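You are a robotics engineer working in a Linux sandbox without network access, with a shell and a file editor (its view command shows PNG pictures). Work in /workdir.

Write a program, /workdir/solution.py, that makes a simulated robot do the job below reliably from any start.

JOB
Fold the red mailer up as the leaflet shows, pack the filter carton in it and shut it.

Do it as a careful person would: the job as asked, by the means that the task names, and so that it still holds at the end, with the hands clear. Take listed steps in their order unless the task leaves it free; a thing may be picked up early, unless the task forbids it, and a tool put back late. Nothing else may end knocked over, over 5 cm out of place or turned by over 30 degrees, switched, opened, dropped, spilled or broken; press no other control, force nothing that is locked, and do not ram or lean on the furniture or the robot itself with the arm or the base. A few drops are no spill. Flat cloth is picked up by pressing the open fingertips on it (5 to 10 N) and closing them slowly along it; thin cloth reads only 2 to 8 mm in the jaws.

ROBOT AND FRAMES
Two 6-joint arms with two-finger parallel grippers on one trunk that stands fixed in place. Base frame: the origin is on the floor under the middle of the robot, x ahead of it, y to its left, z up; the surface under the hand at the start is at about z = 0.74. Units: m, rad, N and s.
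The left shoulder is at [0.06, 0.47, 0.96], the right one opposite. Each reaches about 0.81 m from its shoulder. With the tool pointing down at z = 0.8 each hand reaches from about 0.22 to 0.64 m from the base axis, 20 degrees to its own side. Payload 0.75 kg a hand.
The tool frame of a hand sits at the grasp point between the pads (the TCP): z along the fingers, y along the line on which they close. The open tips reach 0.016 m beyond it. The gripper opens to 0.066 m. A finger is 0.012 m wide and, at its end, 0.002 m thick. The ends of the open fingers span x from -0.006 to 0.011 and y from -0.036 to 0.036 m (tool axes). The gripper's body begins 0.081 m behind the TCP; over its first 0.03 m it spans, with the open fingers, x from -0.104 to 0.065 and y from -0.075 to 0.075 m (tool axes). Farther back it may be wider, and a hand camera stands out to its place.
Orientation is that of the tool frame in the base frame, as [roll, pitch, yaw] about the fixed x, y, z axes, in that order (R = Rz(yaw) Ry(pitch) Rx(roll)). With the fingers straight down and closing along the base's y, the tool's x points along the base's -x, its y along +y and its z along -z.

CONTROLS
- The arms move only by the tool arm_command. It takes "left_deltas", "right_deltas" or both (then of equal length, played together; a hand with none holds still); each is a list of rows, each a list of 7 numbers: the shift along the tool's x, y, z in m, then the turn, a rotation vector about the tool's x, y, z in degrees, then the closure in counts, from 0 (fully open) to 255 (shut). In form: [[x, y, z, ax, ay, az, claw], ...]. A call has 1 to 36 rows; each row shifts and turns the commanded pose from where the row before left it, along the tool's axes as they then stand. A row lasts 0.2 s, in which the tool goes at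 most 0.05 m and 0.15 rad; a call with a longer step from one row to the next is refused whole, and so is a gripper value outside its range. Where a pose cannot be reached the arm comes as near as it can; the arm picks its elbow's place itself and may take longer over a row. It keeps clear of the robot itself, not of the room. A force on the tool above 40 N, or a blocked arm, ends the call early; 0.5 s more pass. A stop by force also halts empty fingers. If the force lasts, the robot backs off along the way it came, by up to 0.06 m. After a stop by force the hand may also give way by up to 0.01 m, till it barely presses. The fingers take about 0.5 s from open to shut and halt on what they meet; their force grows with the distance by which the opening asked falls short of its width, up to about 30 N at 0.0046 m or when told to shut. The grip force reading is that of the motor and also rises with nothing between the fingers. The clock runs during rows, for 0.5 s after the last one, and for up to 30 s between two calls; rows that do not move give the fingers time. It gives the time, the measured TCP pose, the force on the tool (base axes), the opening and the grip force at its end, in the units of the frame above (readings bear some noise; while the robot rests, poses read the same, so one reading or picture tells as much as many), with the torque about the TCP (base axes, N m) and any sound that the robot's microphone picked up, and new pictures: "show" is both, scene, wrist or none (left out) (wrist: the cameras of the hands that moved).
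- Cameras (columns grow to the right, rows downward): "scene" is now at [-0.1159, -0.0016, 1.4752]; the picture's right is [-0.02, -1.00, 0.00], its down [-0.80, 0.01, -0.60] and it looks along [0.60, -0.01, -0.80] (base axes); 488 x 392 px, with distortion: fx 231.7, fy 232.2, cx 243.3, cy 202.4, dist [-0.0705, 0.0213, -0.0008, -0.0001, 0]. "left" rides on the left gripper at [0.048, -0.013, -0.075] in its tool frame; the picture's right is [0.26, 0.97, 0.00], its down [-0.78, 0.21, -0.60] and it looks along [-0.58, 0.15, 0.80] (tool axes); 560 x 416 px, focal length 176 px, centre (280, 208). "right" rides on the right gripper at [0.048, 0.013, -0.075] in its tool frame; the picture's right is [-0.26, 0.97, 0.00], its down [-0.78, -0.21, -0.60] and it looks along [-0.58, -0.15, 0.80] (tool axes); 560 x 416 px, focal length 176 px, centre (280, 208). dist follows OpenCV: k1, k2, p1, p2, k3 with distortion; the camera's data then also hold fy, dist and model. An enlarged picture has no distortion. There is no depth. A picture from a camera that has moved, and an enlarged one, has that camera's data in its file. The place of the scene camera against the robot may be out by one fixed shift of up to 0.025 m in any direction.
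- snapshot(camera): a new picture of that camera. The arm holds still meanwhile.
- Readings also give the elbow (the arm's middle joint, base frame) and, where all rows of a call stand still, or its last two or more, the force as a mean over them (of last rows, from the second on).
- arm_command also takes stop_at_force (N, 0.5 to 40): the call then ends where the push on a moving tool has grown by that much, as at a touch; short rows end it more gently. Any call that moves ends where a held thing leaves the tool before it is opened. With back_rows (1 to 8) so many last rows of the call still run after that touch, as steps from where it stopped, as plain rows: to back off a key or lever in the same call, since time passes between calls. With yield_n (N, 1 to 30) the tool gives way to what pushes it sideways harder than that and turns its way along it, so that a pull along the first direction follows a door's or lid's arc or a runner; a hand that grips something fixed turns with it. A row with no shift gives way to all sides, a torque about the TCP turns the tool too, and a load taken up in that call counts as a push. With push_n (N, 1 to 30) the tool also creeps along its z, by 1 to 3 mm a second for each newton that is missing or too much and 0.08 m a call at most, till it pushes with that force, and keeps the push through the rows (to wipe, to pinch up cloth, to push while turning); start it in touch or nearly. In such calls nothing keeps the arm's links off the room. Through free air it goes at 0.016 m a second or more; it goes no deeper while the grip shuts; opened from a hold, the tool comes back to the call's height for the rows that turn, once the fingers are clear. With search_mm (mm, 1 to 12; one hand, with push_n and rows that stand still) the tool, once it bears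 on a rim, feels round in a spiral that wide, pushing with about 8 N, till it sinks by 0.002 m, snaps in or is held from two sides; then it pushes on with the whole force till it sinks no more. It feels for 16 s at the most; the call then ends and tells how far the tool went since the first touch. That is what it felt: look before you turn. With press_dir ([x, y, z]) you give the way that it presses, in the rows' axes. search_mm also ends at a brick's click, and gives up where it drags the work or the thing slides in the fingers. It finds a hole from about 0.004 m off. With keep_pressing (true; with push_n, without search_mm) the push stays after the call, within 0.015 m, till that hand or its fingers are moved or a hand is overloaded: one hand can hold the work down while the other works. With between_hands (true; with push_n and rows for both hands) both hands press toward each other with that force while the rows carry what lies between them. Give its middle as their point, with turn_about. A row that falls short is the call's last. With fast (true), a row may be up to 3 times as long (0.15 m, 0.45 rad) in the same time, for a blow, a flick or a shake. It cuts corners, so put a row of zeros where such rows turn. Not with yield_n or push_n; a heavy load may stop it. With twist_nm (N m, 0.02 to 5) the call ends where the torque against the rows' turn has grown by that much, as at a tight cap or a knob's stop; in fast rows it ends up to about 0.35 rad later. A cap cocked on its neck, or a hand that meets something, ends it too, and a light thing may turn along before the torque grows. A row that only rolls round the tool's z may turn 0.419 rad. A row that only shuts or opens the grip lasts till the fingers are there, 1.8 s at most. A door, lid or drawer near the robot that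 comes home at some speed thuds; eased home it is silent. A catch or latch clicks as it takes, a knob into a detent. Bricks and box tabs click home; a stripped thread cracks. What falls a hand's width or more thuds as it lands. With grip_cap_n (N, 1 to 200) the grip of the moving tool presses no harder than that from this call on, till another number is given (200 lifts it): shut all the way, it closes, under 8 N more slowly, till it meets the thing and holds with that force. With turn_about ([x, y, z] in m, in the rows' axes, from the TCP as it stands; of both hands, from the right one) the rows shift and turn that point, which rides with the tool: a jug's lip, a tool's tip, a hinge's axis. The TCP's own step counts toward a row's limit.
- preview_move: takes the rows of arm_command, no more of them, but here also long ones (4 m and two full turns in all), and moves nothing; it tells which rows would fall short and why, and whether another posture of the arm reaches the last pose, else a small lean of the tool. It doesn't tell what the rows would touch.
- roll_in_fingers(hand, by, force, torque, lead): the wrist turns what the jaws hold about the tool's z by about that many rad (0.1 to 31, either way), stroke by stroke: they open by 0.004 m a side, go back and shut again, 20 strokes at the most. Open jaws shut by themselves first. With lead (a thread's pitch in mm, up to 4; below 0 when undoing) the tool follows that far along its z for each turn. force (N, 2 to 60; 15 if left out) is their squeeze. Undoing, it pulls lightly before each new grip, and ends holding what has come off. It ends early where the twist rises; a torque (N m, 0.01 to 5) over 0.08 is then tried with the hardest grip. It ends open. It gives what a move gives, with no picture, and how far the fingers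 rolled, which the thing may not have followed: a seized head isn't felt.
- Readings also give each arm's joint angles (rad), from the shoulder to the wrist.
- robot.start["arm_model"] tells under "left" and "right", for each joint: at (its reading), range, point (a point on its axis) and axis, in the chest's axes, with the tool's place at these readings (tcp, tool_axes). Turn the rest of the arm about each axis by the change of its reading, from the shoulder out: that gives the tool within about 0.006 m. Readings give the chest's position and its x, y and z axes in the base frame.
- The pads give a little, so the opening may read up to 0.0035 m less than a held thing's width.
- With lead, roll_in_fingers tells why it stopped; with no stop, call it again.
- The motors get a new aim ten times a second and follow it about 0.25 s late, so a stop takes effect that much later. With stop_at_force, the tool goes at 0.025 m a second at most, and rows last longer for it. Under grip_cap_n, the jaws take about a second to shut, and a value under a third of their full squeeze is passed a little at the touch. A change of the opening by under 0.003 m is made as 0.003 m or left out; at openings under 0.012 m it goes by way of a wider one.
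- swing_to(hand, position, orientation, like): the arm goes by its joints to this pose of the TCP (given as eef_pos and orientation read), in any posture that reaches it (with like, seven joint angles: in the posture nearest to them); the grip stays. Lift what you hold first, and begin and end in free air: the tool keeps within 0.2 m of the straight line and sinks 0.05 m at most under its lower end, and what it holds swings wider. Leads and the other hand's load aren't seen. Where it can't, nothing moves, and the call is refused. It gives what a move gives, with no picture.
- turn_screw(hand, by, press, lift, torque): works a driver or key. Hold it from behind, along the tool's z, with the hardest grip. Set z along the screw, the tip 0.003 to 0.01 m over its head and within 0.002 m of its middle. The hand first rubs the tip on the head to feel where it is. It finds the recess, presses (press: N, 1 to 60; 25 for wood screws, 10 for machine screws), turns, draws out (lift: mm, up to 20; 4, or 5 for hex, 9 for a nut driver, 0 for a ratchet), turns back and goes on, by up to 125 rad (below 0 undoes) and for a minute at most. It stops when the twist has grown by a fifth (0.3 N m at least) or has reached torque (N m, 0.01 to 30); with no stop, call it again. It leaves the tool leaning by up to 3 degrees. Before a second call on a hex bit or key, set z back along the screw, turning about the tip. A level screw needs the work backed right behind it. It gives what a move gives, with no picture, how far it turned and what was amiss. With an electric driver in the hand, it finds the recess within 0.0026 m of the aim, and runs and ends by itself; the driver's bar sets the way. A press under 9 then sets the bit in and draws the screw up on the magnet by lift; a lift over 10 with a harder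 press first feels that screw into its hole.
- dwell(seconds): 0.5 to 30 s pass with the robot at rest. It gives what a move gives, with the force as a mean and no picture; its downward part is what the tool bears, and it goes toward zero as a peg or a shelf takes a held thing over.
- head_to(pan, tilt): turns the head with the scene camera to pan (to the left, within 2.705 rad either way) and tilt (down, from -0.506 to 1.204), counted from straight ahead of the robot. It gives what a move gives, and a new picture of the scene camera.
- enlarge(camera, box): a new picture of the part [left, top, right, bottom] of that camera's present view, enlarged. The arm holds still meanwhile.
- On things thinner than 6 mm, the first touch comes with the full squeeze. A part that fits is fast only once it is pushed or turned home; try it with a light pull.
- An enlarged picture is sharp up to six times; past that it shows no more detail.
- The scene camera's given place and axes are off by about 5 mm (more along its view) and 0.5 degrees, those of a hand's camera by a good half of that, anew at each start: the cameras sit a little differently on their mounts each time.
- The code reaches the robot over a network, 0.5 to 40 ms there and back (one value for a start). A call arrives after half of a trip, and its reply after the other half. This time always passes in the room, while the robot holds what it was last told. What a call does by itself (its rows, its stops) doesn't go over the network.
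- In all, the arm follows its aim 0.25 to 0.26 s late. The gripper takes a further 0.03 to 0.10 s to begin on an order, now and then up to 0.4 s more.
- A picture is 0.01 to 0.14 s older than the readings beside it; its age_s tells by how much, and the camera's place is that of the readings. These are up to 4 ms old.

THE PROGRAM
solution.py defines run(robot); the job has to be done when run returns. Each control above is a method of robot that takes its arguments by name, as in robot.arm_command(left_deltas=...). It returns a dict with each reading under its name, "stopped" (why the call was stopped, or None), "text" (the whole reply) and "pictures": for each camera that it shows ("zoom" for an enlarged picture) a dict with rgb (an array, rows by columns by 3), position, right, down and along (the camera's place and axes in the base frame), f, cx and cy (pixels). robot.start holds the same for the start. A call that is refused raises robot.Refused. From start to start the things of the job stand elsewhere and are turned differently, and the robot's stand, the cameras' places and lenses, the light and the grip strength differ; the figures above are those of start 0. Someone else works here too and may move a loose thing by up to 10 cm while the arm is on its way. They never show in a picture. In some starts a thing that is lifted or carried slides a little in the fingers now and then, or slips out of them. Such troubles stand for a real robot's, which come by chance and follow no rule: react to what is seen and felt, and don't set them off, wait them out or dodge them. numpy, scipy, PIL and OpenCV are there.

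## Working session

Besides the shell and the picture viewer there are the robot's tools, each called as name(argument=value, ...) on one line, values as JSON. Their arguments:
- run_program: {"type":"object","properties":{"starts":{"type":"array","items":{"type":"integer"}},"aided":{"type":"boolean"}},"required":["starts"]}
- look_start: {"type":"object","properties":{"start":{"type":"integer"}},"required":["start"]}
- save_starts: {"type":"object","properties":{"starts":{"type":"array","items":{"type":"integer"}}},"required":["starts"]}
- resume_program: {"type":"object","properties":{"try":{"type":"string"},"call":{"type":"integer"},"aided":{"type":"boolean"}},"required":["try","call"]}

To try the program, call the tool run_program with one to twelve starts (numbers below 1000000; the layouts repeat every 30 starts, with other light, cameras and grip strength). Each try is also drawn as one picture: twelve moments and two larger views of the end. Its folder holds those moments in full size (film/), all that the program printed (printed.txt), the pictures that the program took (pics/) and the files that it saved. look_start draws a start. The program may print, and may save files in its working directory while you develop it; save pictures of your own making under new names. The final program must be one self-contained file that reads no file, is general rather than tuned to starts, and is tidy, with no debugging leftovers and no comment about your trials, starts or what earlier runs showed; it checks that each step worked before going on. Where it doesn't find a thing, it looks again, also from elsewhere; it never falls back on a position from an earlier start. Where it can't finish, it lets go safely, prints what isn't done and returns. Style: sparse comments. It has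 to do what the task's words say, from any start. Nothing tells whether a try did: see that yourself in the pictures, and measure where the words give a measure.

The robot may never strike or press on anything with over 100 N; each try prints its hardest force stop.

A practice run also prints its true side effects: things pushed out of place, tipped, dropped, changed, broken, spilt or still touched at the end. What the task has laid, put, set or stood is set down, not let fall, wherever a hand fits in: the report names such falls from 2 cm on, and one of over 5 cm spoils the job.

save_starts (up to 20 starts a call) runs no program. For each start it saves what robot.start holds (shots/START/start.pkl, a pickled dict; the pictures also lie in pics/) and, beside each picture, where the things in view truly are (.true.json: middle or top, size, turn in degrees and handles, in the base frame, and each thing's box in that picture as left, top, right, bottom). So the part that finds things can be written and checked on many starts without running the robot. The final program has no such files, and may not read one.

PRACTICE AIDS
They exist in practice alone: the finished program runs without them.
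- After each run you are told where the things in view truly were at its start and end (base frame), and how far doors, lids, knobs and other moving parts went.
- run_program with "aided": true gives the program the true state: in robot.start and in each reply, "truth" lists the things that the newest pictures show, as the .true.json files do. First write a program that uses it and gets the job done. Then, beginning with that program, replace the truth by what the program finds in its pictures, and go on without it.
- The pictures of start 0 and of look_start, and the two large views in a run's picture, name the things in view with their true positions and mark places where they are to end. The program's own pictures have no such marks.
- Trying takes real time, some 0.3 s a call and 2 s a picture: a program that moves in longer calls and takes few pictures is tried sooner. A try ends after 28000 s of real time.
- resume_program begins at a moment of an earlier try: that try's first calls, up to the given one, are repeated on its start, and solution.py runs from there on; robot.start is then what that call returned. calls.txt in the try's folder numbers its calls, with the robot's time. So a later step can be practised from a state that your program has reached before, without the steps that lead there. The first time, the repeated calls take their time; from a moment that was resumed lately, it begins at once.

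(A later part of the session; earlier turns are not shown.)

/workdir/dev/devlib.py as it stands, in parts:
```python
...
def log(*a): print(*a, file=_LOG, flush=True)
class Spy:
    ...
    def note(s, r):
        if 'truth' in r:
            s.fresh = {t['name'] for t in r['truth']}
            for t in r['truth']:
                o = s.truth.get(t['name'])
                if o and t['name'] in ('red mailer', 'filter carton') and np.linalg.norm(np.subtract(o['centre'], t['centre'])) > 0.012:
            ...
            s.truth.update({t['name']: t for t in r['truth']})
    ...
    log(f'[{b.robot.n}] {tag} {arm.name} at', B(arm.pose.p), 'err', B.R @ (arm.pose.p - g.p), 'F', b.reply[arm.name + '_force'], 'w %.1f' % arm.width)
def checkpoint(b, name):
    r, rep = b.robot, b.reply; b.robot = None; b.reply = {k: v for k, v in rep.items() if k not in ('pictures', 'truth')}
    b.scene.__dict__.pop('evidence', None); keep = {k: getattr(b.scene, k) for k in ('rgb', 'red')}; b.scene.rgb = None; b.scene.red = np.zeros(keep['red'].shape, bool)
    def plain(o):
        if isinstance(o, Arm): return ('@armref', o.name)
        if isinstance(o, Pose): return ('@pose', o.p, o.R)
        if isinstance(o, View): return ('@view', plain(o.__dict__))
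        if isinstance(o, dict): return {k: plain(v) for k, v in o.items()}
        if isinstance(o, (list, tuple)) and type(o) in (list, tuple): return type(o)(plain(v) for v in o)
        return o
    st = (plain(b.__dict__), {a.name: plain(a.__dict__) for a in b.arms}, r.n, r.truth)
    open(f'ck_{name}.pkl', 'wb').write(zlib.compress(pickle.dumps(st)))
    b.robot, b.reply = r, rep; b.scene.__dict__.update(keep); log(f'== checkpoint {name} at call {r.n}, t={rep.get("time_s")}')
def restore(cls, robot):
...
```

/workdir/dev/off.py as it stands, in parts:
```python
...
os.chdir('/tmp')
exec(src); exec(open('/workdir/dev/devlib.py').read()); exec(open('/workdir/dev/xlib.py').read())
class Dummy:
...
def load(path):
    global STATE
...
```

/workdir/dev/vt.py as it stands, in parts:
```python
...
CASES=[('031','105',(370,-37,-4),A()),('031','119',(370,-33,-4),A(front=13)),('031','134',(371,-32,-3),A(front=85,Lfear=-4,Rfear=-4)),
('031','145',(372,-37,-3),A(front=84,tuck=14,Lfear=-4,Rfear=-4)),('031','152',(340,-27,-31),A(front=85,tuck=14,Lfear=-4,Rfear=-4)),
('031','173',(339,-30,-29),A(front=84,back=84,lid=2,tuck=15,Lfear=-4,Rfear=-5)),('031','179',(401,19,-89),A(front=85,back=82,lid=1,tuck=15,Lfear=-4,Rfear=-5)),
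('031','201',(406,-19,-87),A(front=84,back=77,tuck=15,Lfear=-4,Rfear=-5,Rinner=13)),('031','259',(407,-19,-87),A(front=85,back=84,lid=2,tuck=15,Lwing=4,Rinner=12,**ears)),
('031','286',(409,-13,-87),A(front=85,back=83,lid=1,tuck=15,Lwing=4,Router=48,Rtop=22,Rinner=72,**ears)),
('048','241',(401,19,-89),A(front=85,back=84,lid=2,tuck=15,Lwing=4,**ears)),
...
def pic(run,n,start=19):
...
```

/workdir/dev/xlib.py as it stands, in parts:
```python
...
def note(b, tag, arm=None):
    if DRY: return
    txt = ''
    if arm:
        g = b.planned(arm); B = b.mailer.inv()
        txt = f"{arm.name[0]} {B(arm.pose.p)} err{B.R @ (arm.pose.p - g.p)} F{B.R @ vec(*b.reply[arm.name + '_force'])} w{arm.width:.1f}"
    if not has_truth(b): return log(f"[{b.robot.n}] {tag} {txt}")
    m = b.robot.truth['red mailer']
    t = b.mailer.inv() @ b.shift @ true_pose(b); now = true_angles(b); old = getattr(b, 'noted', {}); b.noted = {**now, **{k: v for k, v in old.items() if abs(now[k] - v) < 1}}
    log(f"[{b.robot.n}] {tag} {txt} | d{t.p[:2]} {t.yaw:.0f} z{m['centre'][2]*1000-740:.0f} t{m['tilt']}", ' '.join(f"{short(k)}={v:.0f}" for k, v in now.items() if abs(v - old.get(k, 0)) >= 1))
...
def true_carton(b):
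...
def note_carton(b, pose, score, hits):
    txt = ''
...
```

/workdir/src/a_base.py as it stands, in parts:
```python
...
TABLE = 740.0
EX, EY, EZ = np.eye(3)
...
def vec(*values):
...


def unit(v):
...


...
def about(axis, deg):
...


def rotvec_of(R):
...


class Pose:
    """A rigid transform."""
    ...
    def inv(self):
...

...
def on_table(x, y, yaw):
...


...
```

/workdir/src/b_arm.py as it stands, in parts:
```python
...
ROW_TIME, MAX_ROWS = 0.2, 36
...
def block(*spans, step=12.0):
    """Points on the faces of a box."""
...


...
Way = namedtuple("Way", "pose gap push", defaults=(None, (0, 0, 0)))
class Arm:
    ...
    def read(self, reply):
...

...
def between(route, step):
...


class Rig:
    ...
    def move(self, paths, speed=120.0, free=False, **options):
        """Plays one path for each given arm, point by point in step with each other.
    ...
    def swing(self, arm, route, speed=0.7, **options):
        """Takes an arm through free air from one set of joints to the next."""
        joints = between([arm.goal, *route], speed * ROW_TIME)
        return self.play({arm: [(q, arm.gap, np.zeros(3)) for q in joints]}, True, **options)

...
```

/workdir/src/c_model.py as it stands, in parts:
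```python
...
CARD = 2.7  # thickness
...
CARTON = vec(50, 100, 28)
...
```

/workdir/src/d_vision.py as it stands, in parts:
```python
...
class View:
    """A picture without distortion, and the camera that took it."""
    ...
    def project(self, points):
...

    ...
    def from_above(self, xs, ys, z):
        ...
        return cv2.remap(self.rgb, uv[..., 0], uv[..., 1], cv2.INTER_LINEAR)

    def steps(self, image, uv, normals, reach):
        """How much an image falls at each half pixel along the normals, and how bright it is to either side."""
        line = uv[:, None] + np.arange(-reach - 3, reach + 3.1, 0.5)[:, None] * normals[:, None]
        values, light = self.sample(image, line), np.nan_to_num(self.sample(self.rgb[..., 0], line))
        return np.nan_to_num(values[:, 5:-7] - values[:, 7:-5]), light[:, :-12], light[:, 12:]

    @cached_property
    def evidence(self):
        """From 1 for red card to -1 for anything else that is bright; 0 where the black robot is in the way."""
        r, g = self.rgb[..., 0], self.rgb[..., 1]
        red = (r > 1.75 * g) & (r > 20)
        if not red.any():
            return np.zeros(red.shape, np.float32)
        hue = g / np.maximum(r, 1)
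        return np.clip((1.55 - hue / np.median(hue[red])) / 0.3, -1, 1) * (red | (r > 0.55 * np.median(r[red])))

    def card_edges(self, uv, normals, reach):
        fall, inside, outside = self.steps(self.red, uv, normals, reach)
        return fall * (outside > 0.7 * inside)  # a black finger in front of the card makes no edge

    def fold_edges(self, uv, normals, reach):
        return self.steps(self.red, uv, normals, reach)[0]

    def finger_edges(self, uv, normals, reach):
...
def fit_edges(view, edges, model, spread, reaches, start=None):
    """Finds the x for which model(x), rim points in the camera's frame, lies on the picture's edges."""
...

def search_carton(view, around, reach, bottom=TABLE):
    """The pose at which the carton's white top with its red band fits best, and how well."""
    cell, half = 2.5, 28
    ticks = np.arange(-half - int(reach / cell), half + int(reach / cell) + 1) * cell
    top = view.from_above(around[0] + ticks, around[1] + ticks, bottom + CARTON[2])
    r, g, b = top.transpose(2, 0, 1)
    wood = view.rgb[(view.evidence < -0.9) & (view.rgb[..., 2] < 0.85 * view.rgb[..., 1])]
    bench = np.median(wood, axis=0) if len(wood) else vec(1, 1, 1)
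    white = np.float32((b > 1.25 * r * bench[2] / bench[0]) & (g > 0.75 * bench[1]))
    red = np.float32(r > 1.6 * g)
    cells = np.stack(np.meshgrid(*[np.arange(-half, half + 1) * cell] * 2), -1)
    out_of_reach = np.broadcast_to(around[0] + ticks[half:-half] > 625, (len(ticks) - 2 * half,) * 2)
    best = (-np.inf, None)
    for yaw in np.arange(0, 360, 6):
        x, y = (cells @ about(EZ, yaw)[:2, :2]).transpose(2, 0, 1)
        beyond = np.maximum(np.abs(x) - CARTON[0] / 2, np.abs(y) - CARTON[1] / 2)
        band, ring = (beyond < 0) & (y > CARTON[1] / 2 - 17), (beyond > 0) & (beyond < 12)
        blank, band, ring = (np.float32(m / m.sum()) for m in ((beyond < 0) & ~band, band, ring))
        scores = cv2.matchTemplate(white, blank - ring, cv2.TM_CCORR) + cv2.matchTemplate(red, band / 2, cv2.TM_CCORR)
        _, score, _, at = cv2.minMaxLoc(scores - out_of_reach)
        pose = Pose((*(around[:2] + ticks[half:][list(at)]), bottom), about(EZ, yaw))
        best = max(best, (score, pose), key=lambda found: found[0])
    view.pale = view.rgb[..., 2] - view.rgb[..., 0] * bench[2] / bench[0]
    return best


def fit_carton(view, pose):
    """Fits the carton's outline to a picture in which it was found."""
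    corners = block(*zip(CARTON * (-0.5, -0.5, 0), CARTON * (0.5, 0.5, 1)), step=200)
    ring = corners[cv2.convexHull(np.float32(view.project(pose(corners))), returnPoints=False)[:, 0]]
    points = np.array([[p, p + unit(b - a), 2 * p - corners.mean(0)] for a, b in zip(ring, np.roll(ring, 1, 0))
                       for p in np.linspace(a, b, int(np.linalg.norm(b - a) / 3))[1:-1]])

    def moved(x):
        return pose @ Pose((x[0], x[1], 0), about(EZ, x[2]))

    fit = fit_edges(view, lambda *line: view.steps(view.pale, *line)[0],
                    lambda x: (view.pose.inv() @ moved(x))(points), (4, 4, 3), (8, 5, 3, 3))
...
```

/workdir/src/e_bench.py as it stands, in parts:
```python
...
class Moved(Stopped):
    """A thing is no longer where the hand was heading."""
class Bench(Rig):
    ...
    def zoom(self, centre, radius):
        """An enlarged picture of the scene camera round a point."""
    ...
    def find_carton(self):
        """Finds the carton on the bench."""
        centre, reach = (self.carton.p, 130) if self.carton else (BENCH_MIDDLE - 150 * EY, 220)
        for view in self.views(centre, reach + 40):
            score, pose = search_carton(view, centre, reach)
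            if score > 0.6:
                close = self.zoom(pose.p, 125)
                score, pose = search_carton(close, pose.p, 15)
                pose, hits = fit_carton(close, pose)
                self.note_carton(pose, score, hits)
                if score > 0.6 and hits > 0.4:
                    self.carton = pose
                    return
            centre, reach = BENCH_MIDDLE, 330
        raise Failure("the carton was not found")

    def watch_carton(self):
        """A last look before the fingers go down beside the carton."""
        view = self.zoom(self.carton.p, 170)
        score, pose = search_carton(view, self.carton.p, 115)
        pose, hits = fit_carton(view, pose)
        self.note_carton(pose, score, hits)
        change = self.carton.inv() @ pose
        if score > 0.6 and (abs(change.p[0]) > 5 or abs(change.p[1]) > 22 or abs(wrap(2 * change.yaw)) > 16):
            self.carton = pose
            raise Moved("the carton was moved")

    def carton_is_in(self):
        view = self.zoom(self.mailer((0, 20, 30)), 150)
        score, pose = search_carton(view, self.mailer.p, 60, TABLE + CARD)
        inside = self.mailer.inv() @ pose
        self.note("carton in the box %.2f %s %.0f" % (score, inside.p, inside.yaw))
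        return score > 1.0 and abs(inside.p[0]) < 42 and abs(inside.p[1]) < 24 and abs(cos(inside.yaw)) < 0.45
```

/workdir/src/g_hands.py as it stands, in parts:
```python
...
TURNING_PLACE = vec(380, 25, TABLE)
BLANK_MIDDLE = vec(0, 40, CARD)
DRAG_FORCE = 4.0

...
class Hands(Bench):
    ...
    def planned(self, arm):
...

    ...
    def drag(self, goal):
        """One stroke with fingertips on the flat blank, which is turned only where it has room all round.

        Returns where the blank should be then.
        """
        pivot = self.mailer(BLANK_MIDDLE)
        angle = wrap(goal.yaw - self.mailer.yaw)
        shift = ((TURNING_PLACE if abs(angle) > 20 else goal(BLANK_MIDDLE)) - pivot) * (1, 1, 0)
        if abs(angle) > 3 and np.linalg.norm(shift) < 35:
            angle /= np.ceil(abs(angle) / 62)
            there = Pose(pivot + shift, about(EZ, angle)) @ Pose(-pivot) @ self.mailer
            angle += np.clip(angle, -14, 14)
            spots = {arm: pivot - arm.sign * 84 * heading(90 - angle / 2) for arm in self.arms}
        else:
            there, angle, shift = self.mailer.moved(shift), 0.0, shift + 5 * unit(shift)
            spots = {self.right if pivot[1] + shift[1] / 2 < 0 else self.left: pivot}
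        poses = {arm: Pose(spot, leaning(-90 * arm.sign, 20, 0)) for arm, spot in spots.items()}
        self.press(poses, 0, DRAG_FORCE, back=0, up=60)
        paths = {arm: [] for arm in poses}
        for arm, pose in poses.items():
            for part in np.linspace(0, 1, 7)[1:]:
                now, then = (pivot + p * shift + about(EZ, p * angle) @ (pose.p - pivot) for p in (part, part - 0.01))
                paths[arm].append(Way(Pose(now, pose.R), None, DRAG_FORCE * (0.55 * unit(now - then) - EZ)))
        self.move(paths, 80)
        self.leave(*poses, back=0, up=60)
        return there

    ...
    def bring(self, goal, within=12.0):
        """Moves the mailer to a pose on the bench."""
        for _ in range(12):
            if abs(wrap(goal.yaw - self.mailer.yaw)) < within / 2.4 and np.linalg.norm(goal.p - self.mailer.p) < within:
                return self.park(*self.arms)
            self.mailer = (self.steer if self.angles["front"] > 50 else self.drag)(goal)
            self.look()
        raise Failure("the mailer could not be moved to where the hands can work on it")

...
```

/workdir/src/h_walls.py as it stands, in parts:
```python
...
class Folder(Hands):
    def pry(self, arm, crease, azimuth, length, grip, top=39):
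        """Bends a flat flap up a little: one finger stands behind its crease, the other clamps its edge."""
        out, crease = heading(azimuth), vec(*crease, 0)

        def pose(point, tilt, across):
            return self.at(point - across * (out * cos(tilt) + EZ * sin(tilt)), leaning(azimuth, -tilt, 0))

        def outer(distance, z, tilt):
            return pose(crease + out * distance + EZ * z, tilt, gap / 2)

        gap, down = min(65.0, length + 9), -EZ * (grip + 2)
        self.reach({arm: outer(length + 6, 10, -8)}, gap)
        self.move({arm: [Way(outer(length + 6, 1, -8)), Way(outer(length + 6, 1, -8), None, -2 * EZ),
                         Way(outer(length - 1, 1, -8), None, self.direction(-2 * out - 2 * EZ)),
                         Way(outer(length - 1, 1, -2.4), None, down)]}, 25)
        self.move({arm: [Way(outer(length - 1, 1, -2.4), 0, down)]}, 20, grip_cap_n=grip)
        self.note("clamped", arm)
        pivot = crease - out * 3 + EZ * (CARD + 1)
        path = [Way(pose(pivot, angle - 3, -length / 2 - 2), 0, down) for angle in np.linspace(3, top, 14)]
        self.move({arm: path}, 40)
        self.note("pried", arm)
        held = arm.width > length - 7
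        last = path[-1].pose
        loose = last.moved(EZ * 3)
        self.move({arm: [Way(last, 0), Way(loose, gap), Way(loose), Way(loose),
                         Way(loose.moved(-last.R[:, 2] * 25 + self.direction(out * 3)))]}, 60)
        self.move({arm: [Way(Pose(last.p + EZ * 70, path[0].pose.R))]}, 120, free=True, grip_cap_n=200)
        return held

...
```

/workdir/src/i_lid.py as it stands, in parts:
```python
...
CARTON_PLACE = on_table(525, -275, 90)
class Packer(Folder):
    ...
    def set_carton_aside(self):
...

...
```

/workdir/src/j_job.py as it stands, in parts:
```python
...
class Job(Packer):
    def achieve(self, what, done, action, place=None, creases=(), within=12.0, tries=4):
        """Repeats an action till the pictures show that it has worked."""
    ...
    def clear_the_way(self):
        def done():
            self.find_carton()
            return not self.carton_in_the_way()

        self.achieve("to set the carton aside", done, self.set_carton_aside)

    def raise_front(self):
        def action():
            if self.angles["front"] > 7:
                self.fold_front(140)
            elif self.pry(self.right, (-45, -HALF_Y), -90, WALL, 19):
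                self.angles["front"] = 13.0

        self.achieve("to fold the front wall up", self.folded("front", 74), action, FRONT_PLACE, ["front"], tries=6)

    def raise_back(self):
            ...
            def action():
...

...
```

View /workdir/pics/m.png

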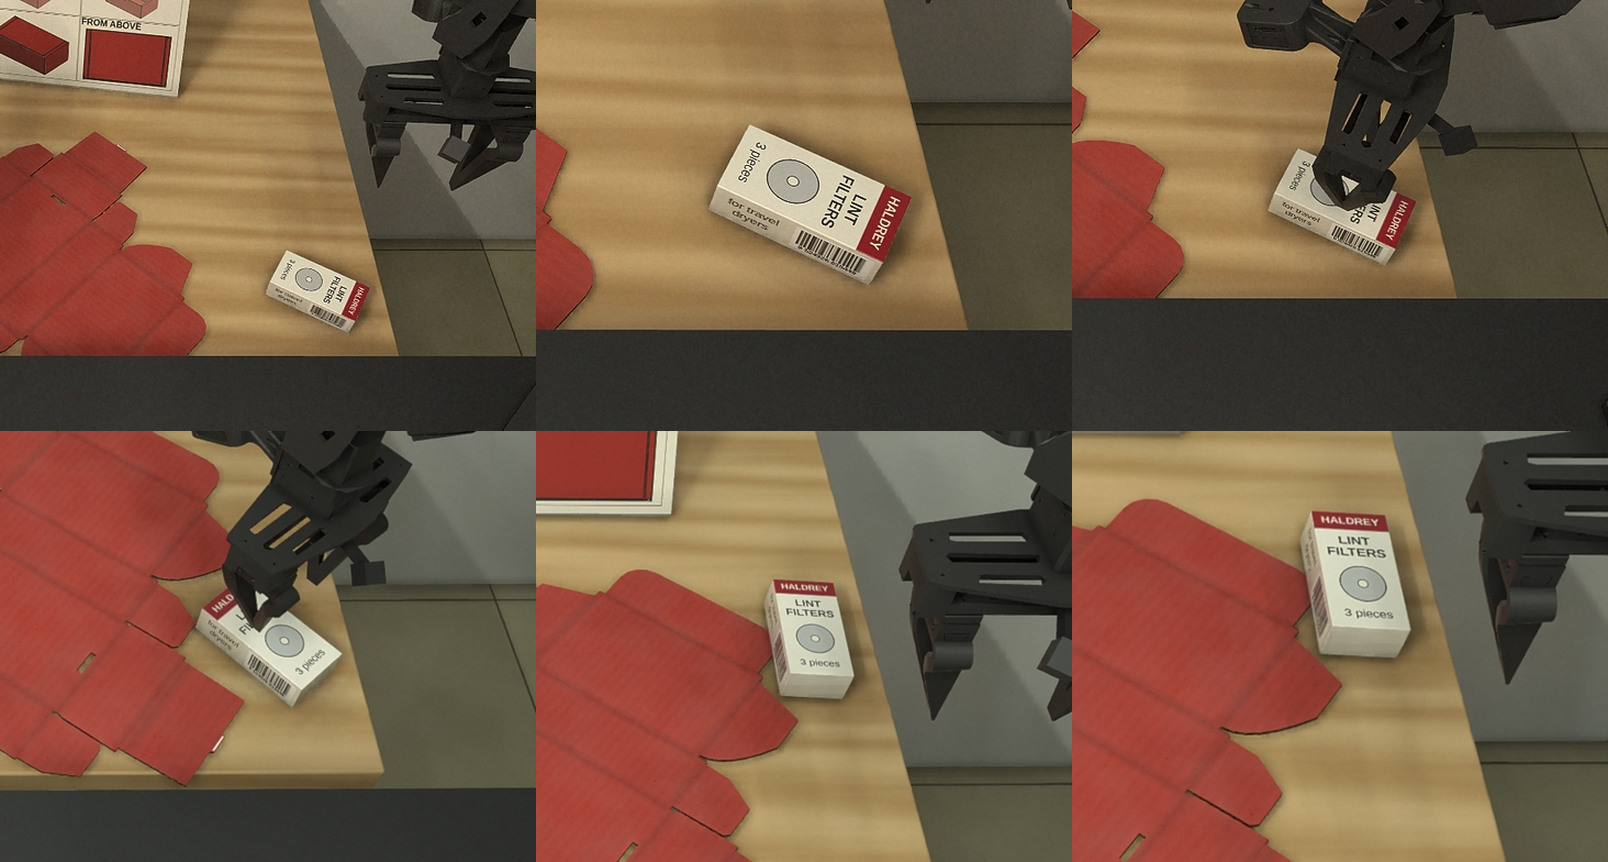

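```bash
cd /workdir && python3 - <<'E'
p='src/d_vision.py'; s=open(p).read()
s=s[:s.index('def search_carton')]
s=s.replace('''    def card_edges(self''','''    @cached_property
    def bench(self):
        """The colour of the wood."""
        wood = self.rgb[(self.rgb[..., 0] < 1.6 * self.rgb[..., 1]) & (self.rgb[..., 2] < 0.85 * self.rgb[..., 1])]
        return np.median(wood[wood[:, 0] > 0.6 * np.percentile(wood[:, 0], 90)], axis=0) if len(wood) else np.ones(3)

    def carton_edges(self, uv, normals, reach):
        return self.steps(self.rgb[..., 2] - self.rgb[..., 0] * self.bench[2] / self.bench[0], uv, normals, reach)[0]

    def card_edges(self''')
s+='''def search_carton(view, around, reach, bottom=TABLE):
    """The pose at which the white carton with its red band fits best, and how well."""
    cell, half = 2.5, 38
    ticks = np.arange(-half - int(reach / cell), half + int(reach / cell) + 1) * cell
    r, g, b = view.from_above(around[0] + ticks, around[1] + ticks, bottom + CARTON[2]).transpose(2, 0, 1)
    red = r > 1.6 * g
    lit = red | (g > 0.5 * view.bench[1])
    white, red = (np.float32(lit * (2.0 * it - 1)) for it in (b > 1.2 * r * view.bench[2] / view.bench[0], red))
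    cells = np.stack(np.meshgrid(*[np.arange(-half, half + 1) * cell] * 2), -1)
    foot = (view.pose.p - around)[:2] * CARTON[2] / (view.pose.p[2] - bottom)
    out_of_reach = around[0] + ticks[half:-half] > 625
    best = (-np.inf, None)
    for yaw in np.arange(0, 360, 6):
        layers = np.array([(cells - foot * part) @ about(EZ, yaw)[:2, :2] for part in np.linspace(0, 1, 6)])
        beyond = (np.abs(layers) - CARTON[:2] / 2).max(-1)
        band, outside = (beyond[0] < 0) & (layers[0, ..., 1] > CARTON[1] / 2 - 17), beyond.min(0)
        body, band, ring = (np.float32(m / m.sum()) for m in ((outside < 0) & ~band, band, (outside > 0) & (outside < 10)))
        scores = cv2.matchTemplate(white, body - ring, cv2.TM_CCORR) + cv2.matchTemplate(red, band / 3, cv2.TM_CCORR)
        _, score, _, at = cv2.minMaxLoc(scores - 2 * out_of_reach)
        pose = Pose((*(around[:2] + ticks[half:][list(at)]), bottom), about(EZ, yaw))
        best = max(best, (score, pose), key=lambda found: found[0])
    return best


def fit_carton(view, pose):
    """Fits the carton's outline to a picture. Returns its pose and the share of the outline that was seen."""
    corners = block(*zip(CARTON * (-0.5, -0.5, 0), CARTON * (0.5, 0.5, 1)), step=200)
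    ring = corners[cv2.convexHull(np.float32(view.project(pose(corners))), returnPoints=False)[:, 0]]
    points = np.array([[p, p + unit(b - a), 2 * p - corners.mean(0)] for a, b in zip(ring, np.roll(ring, 1, 0))
                       for p in np.linspace(a, b, int(np.linalg.norm(b - a) / 3))[1:-1]])

    def moved(x):
        return pose @ Pose((x[0], x[1], 0), about(EZ, x[2]))

    fit = fit_edges(view, view.carton_edges, lambda x: (view.pose.inv() @ moved(x))(points), (4, 4, 3), (8, 5, 3, 3))
    return moved(fit.x), fit.hits.mean()
'''
open(p,'w').write(s)

p='src/e_bench.py'; s=open(p).read()
a=s.index('    def watch_carton'); e=s.index('    def carton_is_in')
s=s[:a]+'''    def watch_carton(self):
        """A last look before the fingers go down beside the carton."""
        pose, hits = fit_carton(self.zoom(self.carton.p, 125), self.carton)
        self.note_carton(pose, 0, hits)
        if hits < 0.25 or np.linalg.norm(pose.p - self.carton.p) > 6:
            raise Moved("the carton was moved")

'''+s[e:]
s=s.replace("if score > 0.6:\n                close","if score > 0.9:\n                close").replace("if score > 0.6 and hits > 0.4:","if score > 1.0 and hits > 0.3:")
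open(p,'w').write(s)
p='src/b_arm.py'; s=open(p).read()
s=s.replace('''        joints = between([arm.goal, *route], speed * ROW_TIME)
''','''        joints = between([arm.goal, *route], speed * ROW_TIME) + route[-1:] * (3 if "show" in options else 0)
''')
open(p,'w').write(s)
p='src/g_hands.py'; s=open(p).read()
s=s.replace("DRAG_FORCE = 4.0","DRAG_FORCE = 8.0").replace("0.55 * unit(now - then)","0.45 * unit(now - then)").replace("for _ in range(12):","for _ in range(16):")
s=s.replace("        self.move(paths, 80)\n","        self.move(paths, 80)\n        self.note('dragged %.0f %s' % (angle, shift), arm)\n")
open(p,'w').write(s)
p='src/j_job.py'; s=open(p).read()
s=s.replace('''        self.achieve("to set the carton aside", done, self.set_carton_aside)
''','''        def action():
            if np.linalg.norm(self.body() - CARTON_PLACE.p, axis=1).min() < 75:
                self.bring(self.mailer.moved((TURNING_PLACE - self.mailer(BLANK_MIDDLE)) * (1, 1, 0)), 30)
                self.find_carton()
            self.set_carton_aside()

        self.achieve("to set the carton aside", done, action)
''')
open(p,'w').write(s)
p='src/h_walls.py'; s=open(p).read()
s=s.replace('''        self.move({arm: path}, 40)
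        self.note("pried", arm)
''','''        for part in (path[:1], path[1:2], path[2:4], path[4:8], path[8:]):
            self.move({arm: part}, 40)
            self.note("pried", arm)
''')
s=s.replace('''        self.move({arm: [Way(outer(length - 1, 1, -2.4), 0, down)]}, 20, grip_cap_n=grip)''','''        self.note("pressed", arm)
        self.move({arm: [Way(outer(length - 1, 1, -2.4), 0, down)]}, 20, grip_cap_n=grip)''')
open(p,'w').write(s)
p='dev/xlib.py'; s=open(p).read()
s=s.replace('''    txt = ''
    if arm:
        g = b.planned(arm); B = b.mailer.inv()
        txt = f"{arm.name[0]} {B(arm.pose.p)} err{B.R @ (arm.pose.p - g.p)} F''','''    txt = ''
    if tag.startswith('=='): checkpoint(b, 'c%d' % b.robot.n, True)
    if arm:
        g = b.planned(arm); B = b.mailer.inv()
        txt = f"{arm.name[0]} {B(arm.pose.p)} err{B.R @ (arm.pose.p - g.p)} rot{np.degrees(B.R @ rotvec_of(arm.pose.R @ g.R.T))} F''')
open(p,'w').write(s)
p='dev/devlib.py'; s=open(p).read()
s=s.replace("def checkpoint(b, name):","def checkpoint(b, name, quiet=False):").replace("; log(f'== checkpoint {name} at call","; quiet or log(f'== checkpoint {name} at call")
open(p,'w').write(s)
E
cat > /tmp/t6.py <<'E'
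exec(open('/workdir/dev/vt.py').read())
import glob
for st,ns in ((1,None),(23,None),(6,None),(13,None)):
    b=load(f'runs/053_start{st}/ck_0.pkl'); c0=true_carton(b)
    for f in sorted(glob.glob(f'/workdir/runs/053_start{st}/pics/*zoom.png'))[4:11]:
        n=f[-12:-9]; v=View(pic('053',n,st),b.eye)
        for around in (c0.p,vec(525,-275,740)):
            uv=v.project(around)
            if not (30<uv[0]<450 and 30<uv[1]<360): continue
            t0=time.time(); sc,c=search_carton(v,around+(20,20,0),130); c2,h=fit_carton(v,c)
            print(st,n,'%.2f'%sc,c.p[:2],'%.0f'%c.yaw,c2.p[:2],'%.0f h%.2f'%(c2.yaw,h),'true0',c0.p[:2],'%.0f t%.2f'%(c0.yaw,time.time()-t0)); break
b=load('runs/051_start19/ck_wings.pkl')
for run,n in (('050','320'),('050','345'),('051','360'),('051','388'),('049','305'),('052','383')):
    t=[c[2] for c in CASES if c[:2]==(run,n)][0]; P=b.shift@on_table(*t); v=View(pic(run,n),b.eye); t0=time.time()
    sc,c=search_carton(v,P.p,60,TABLE+CARD); print(run,n,'%.2f'%sc,(P.inv()@c).p,(P.inv()@c).yaw)
E
python3 /tmp/t6.py
```

```text
1 036 2.04 [ 305.6 -251.8] 150 [ 304.  -252.7] 150 h0.82 true0 [ 300.6 -251.8] 149 t0.19
1 037 2.00 [ 305.6 -251.8] 150 [ 304.5 -252.8] 150 h0.67 true0 [ 300.6 -251.8] 149 t0.19
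1 040 1.65 [ 303.1 -251.8] 150 [ 304.4 -252.8] 150 h0.62 true0 [ 300.6 -251.8] 149 t0.18
1 046 2.03 [ 305.6 -251.8] 150 [ 304.4 -252.7] 150 h0.82 true0 [ 300.6 -251.8] 149 t0.18
1 047 2.01 [ 305.6 -251.8] 150 [ 304.5 -252.8] 150 h0.68 true0 [ 300.6 -251.8] 149 t0.19
1 049 1.61 [ 303.1 -251.8] 150 [ 304.5 -252.8] 150 h0.62 true0 [ 300.6 -251.8] 149 t0.18
23 036 1.92 [ 345.2 -263.9] -48 [ 346.7 -262.9] -49 h0.62 true0 [ 345.2 -263.9] -49 t0.18
23 037 1.98 [ 345.2 -263.9] -48 [ 345.6 -264.3] -49 h0.40 true0 [ 345.2 -263.9] -49 t0.18
23 040 1.63 [ 345.2 -263.9] -48 [ 347.6 -262.6] -49 h0.49 true0 [ 345.2 -263.9] -49 t0.18
23 052 1.26 [ 495.2 -256.4] 0 [ 502.8 -252. ] -1 h0.37 true0 [ 345.2 -263.9] -49 t0.18
23 053 1.91 [ 527.5 -277.5] -90 [ 527.  -277.2] -91 h0.79 true0 [ 345.2 -263.9] -49 t0.18
23 054 1.94 [ 527.5 -277.5] -90 [ 526.8 -277.3] -91 h0.75 true0 [ 345.2 -263.9] -49 t0.18
23 055 1.26 [ 495.2 -261.4] 0 [ 502.7 -252.1] -1 h0.37 true0 [ 345.2 -263.9] -49 t0.18
6 036 2.03 [ 341.3 -242.2] 90 [ 342.3 -243.1] 91 h0.89 true0 [ 341.3 -242.2] 91 t0.18
6 037 2.02 [ 341.3 -242.2] 90 [ 342.8 -243.1] 91 h0.72 true0 [ 341.3 -242.2] 91 t0.18
6 040 1.91 [ 341.3 -242.2] 90 [ 342.9 -243.1] 91 h0.82 true0 [ 341.3 -242.2] 91 t0.17
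6 054 2.04 [ 527.5 -277.5] 90 [ 527.5 -275.7] 90 h0.94 true0 [ 341.3 -242.2] 91 t0.17
6 055 2.03 [ 527.5 -277.5] 90 [ 527.7 -275.7] 90 h0.71 true0 [ 341.3 -242.2] 91 t0.16
13 036 1.84 [ 400.  -330.6] 60 [ 399.7 -331.1] 62 h0.90 true0 [ 402.5 -330.6] 63 t0.15
13 037 1.89 [ 400.  -330.6] 60 [ 400.2 -331.1] 62 h0.74 true0 [ 402.5 -330.6] 63 t0.15
13 040 1.45 [ 400.  -330.6] 60 [ 400.4 -331.2] 62 h0.73 true0 [ 402.5 -330.6] 63 t0.14
13 053 1.99 [ 522.5 -275. ] 90 [ 522.9 -276. ] 90 h0.94 true0 [ 402.5 -330.6] 63 t0.14
13 054 2.06 [ 522.5 -278.1] 90 [ 522.8 -276. ] 90 h0.95 true0 [ 402.5 -330.6] 63 t0.14
13 055 2.12 [ 522.5 -278.1] 90 [ 523.2 -276.1] 90 h0.78 true0 [ 402.5 -330.6] 63 t0.14
13 057 1.84 [ 522.5 -275. ] 90 [ 522.9 -275.7] 90 h0.62 true0 [ 402.5 -330.6] 63 t0.14
050 320 2.00 [-2.4 10.   2.7] -90.58574694935538
050 345 2.08 [-5.   2.6  2.7] -90.58574694935538
051 360 2.03 [-0.2  7.5  2.7] -88.58574694935538
051 388 1.99 [ 0.6 10.   2.7] -87.58574694935537
049 305 0.37 [ 59.9 -10.6   2.7] 35.414253050644625
052 383 0.58 [-18.7  29.2   2.7] 110.41425305064463
```

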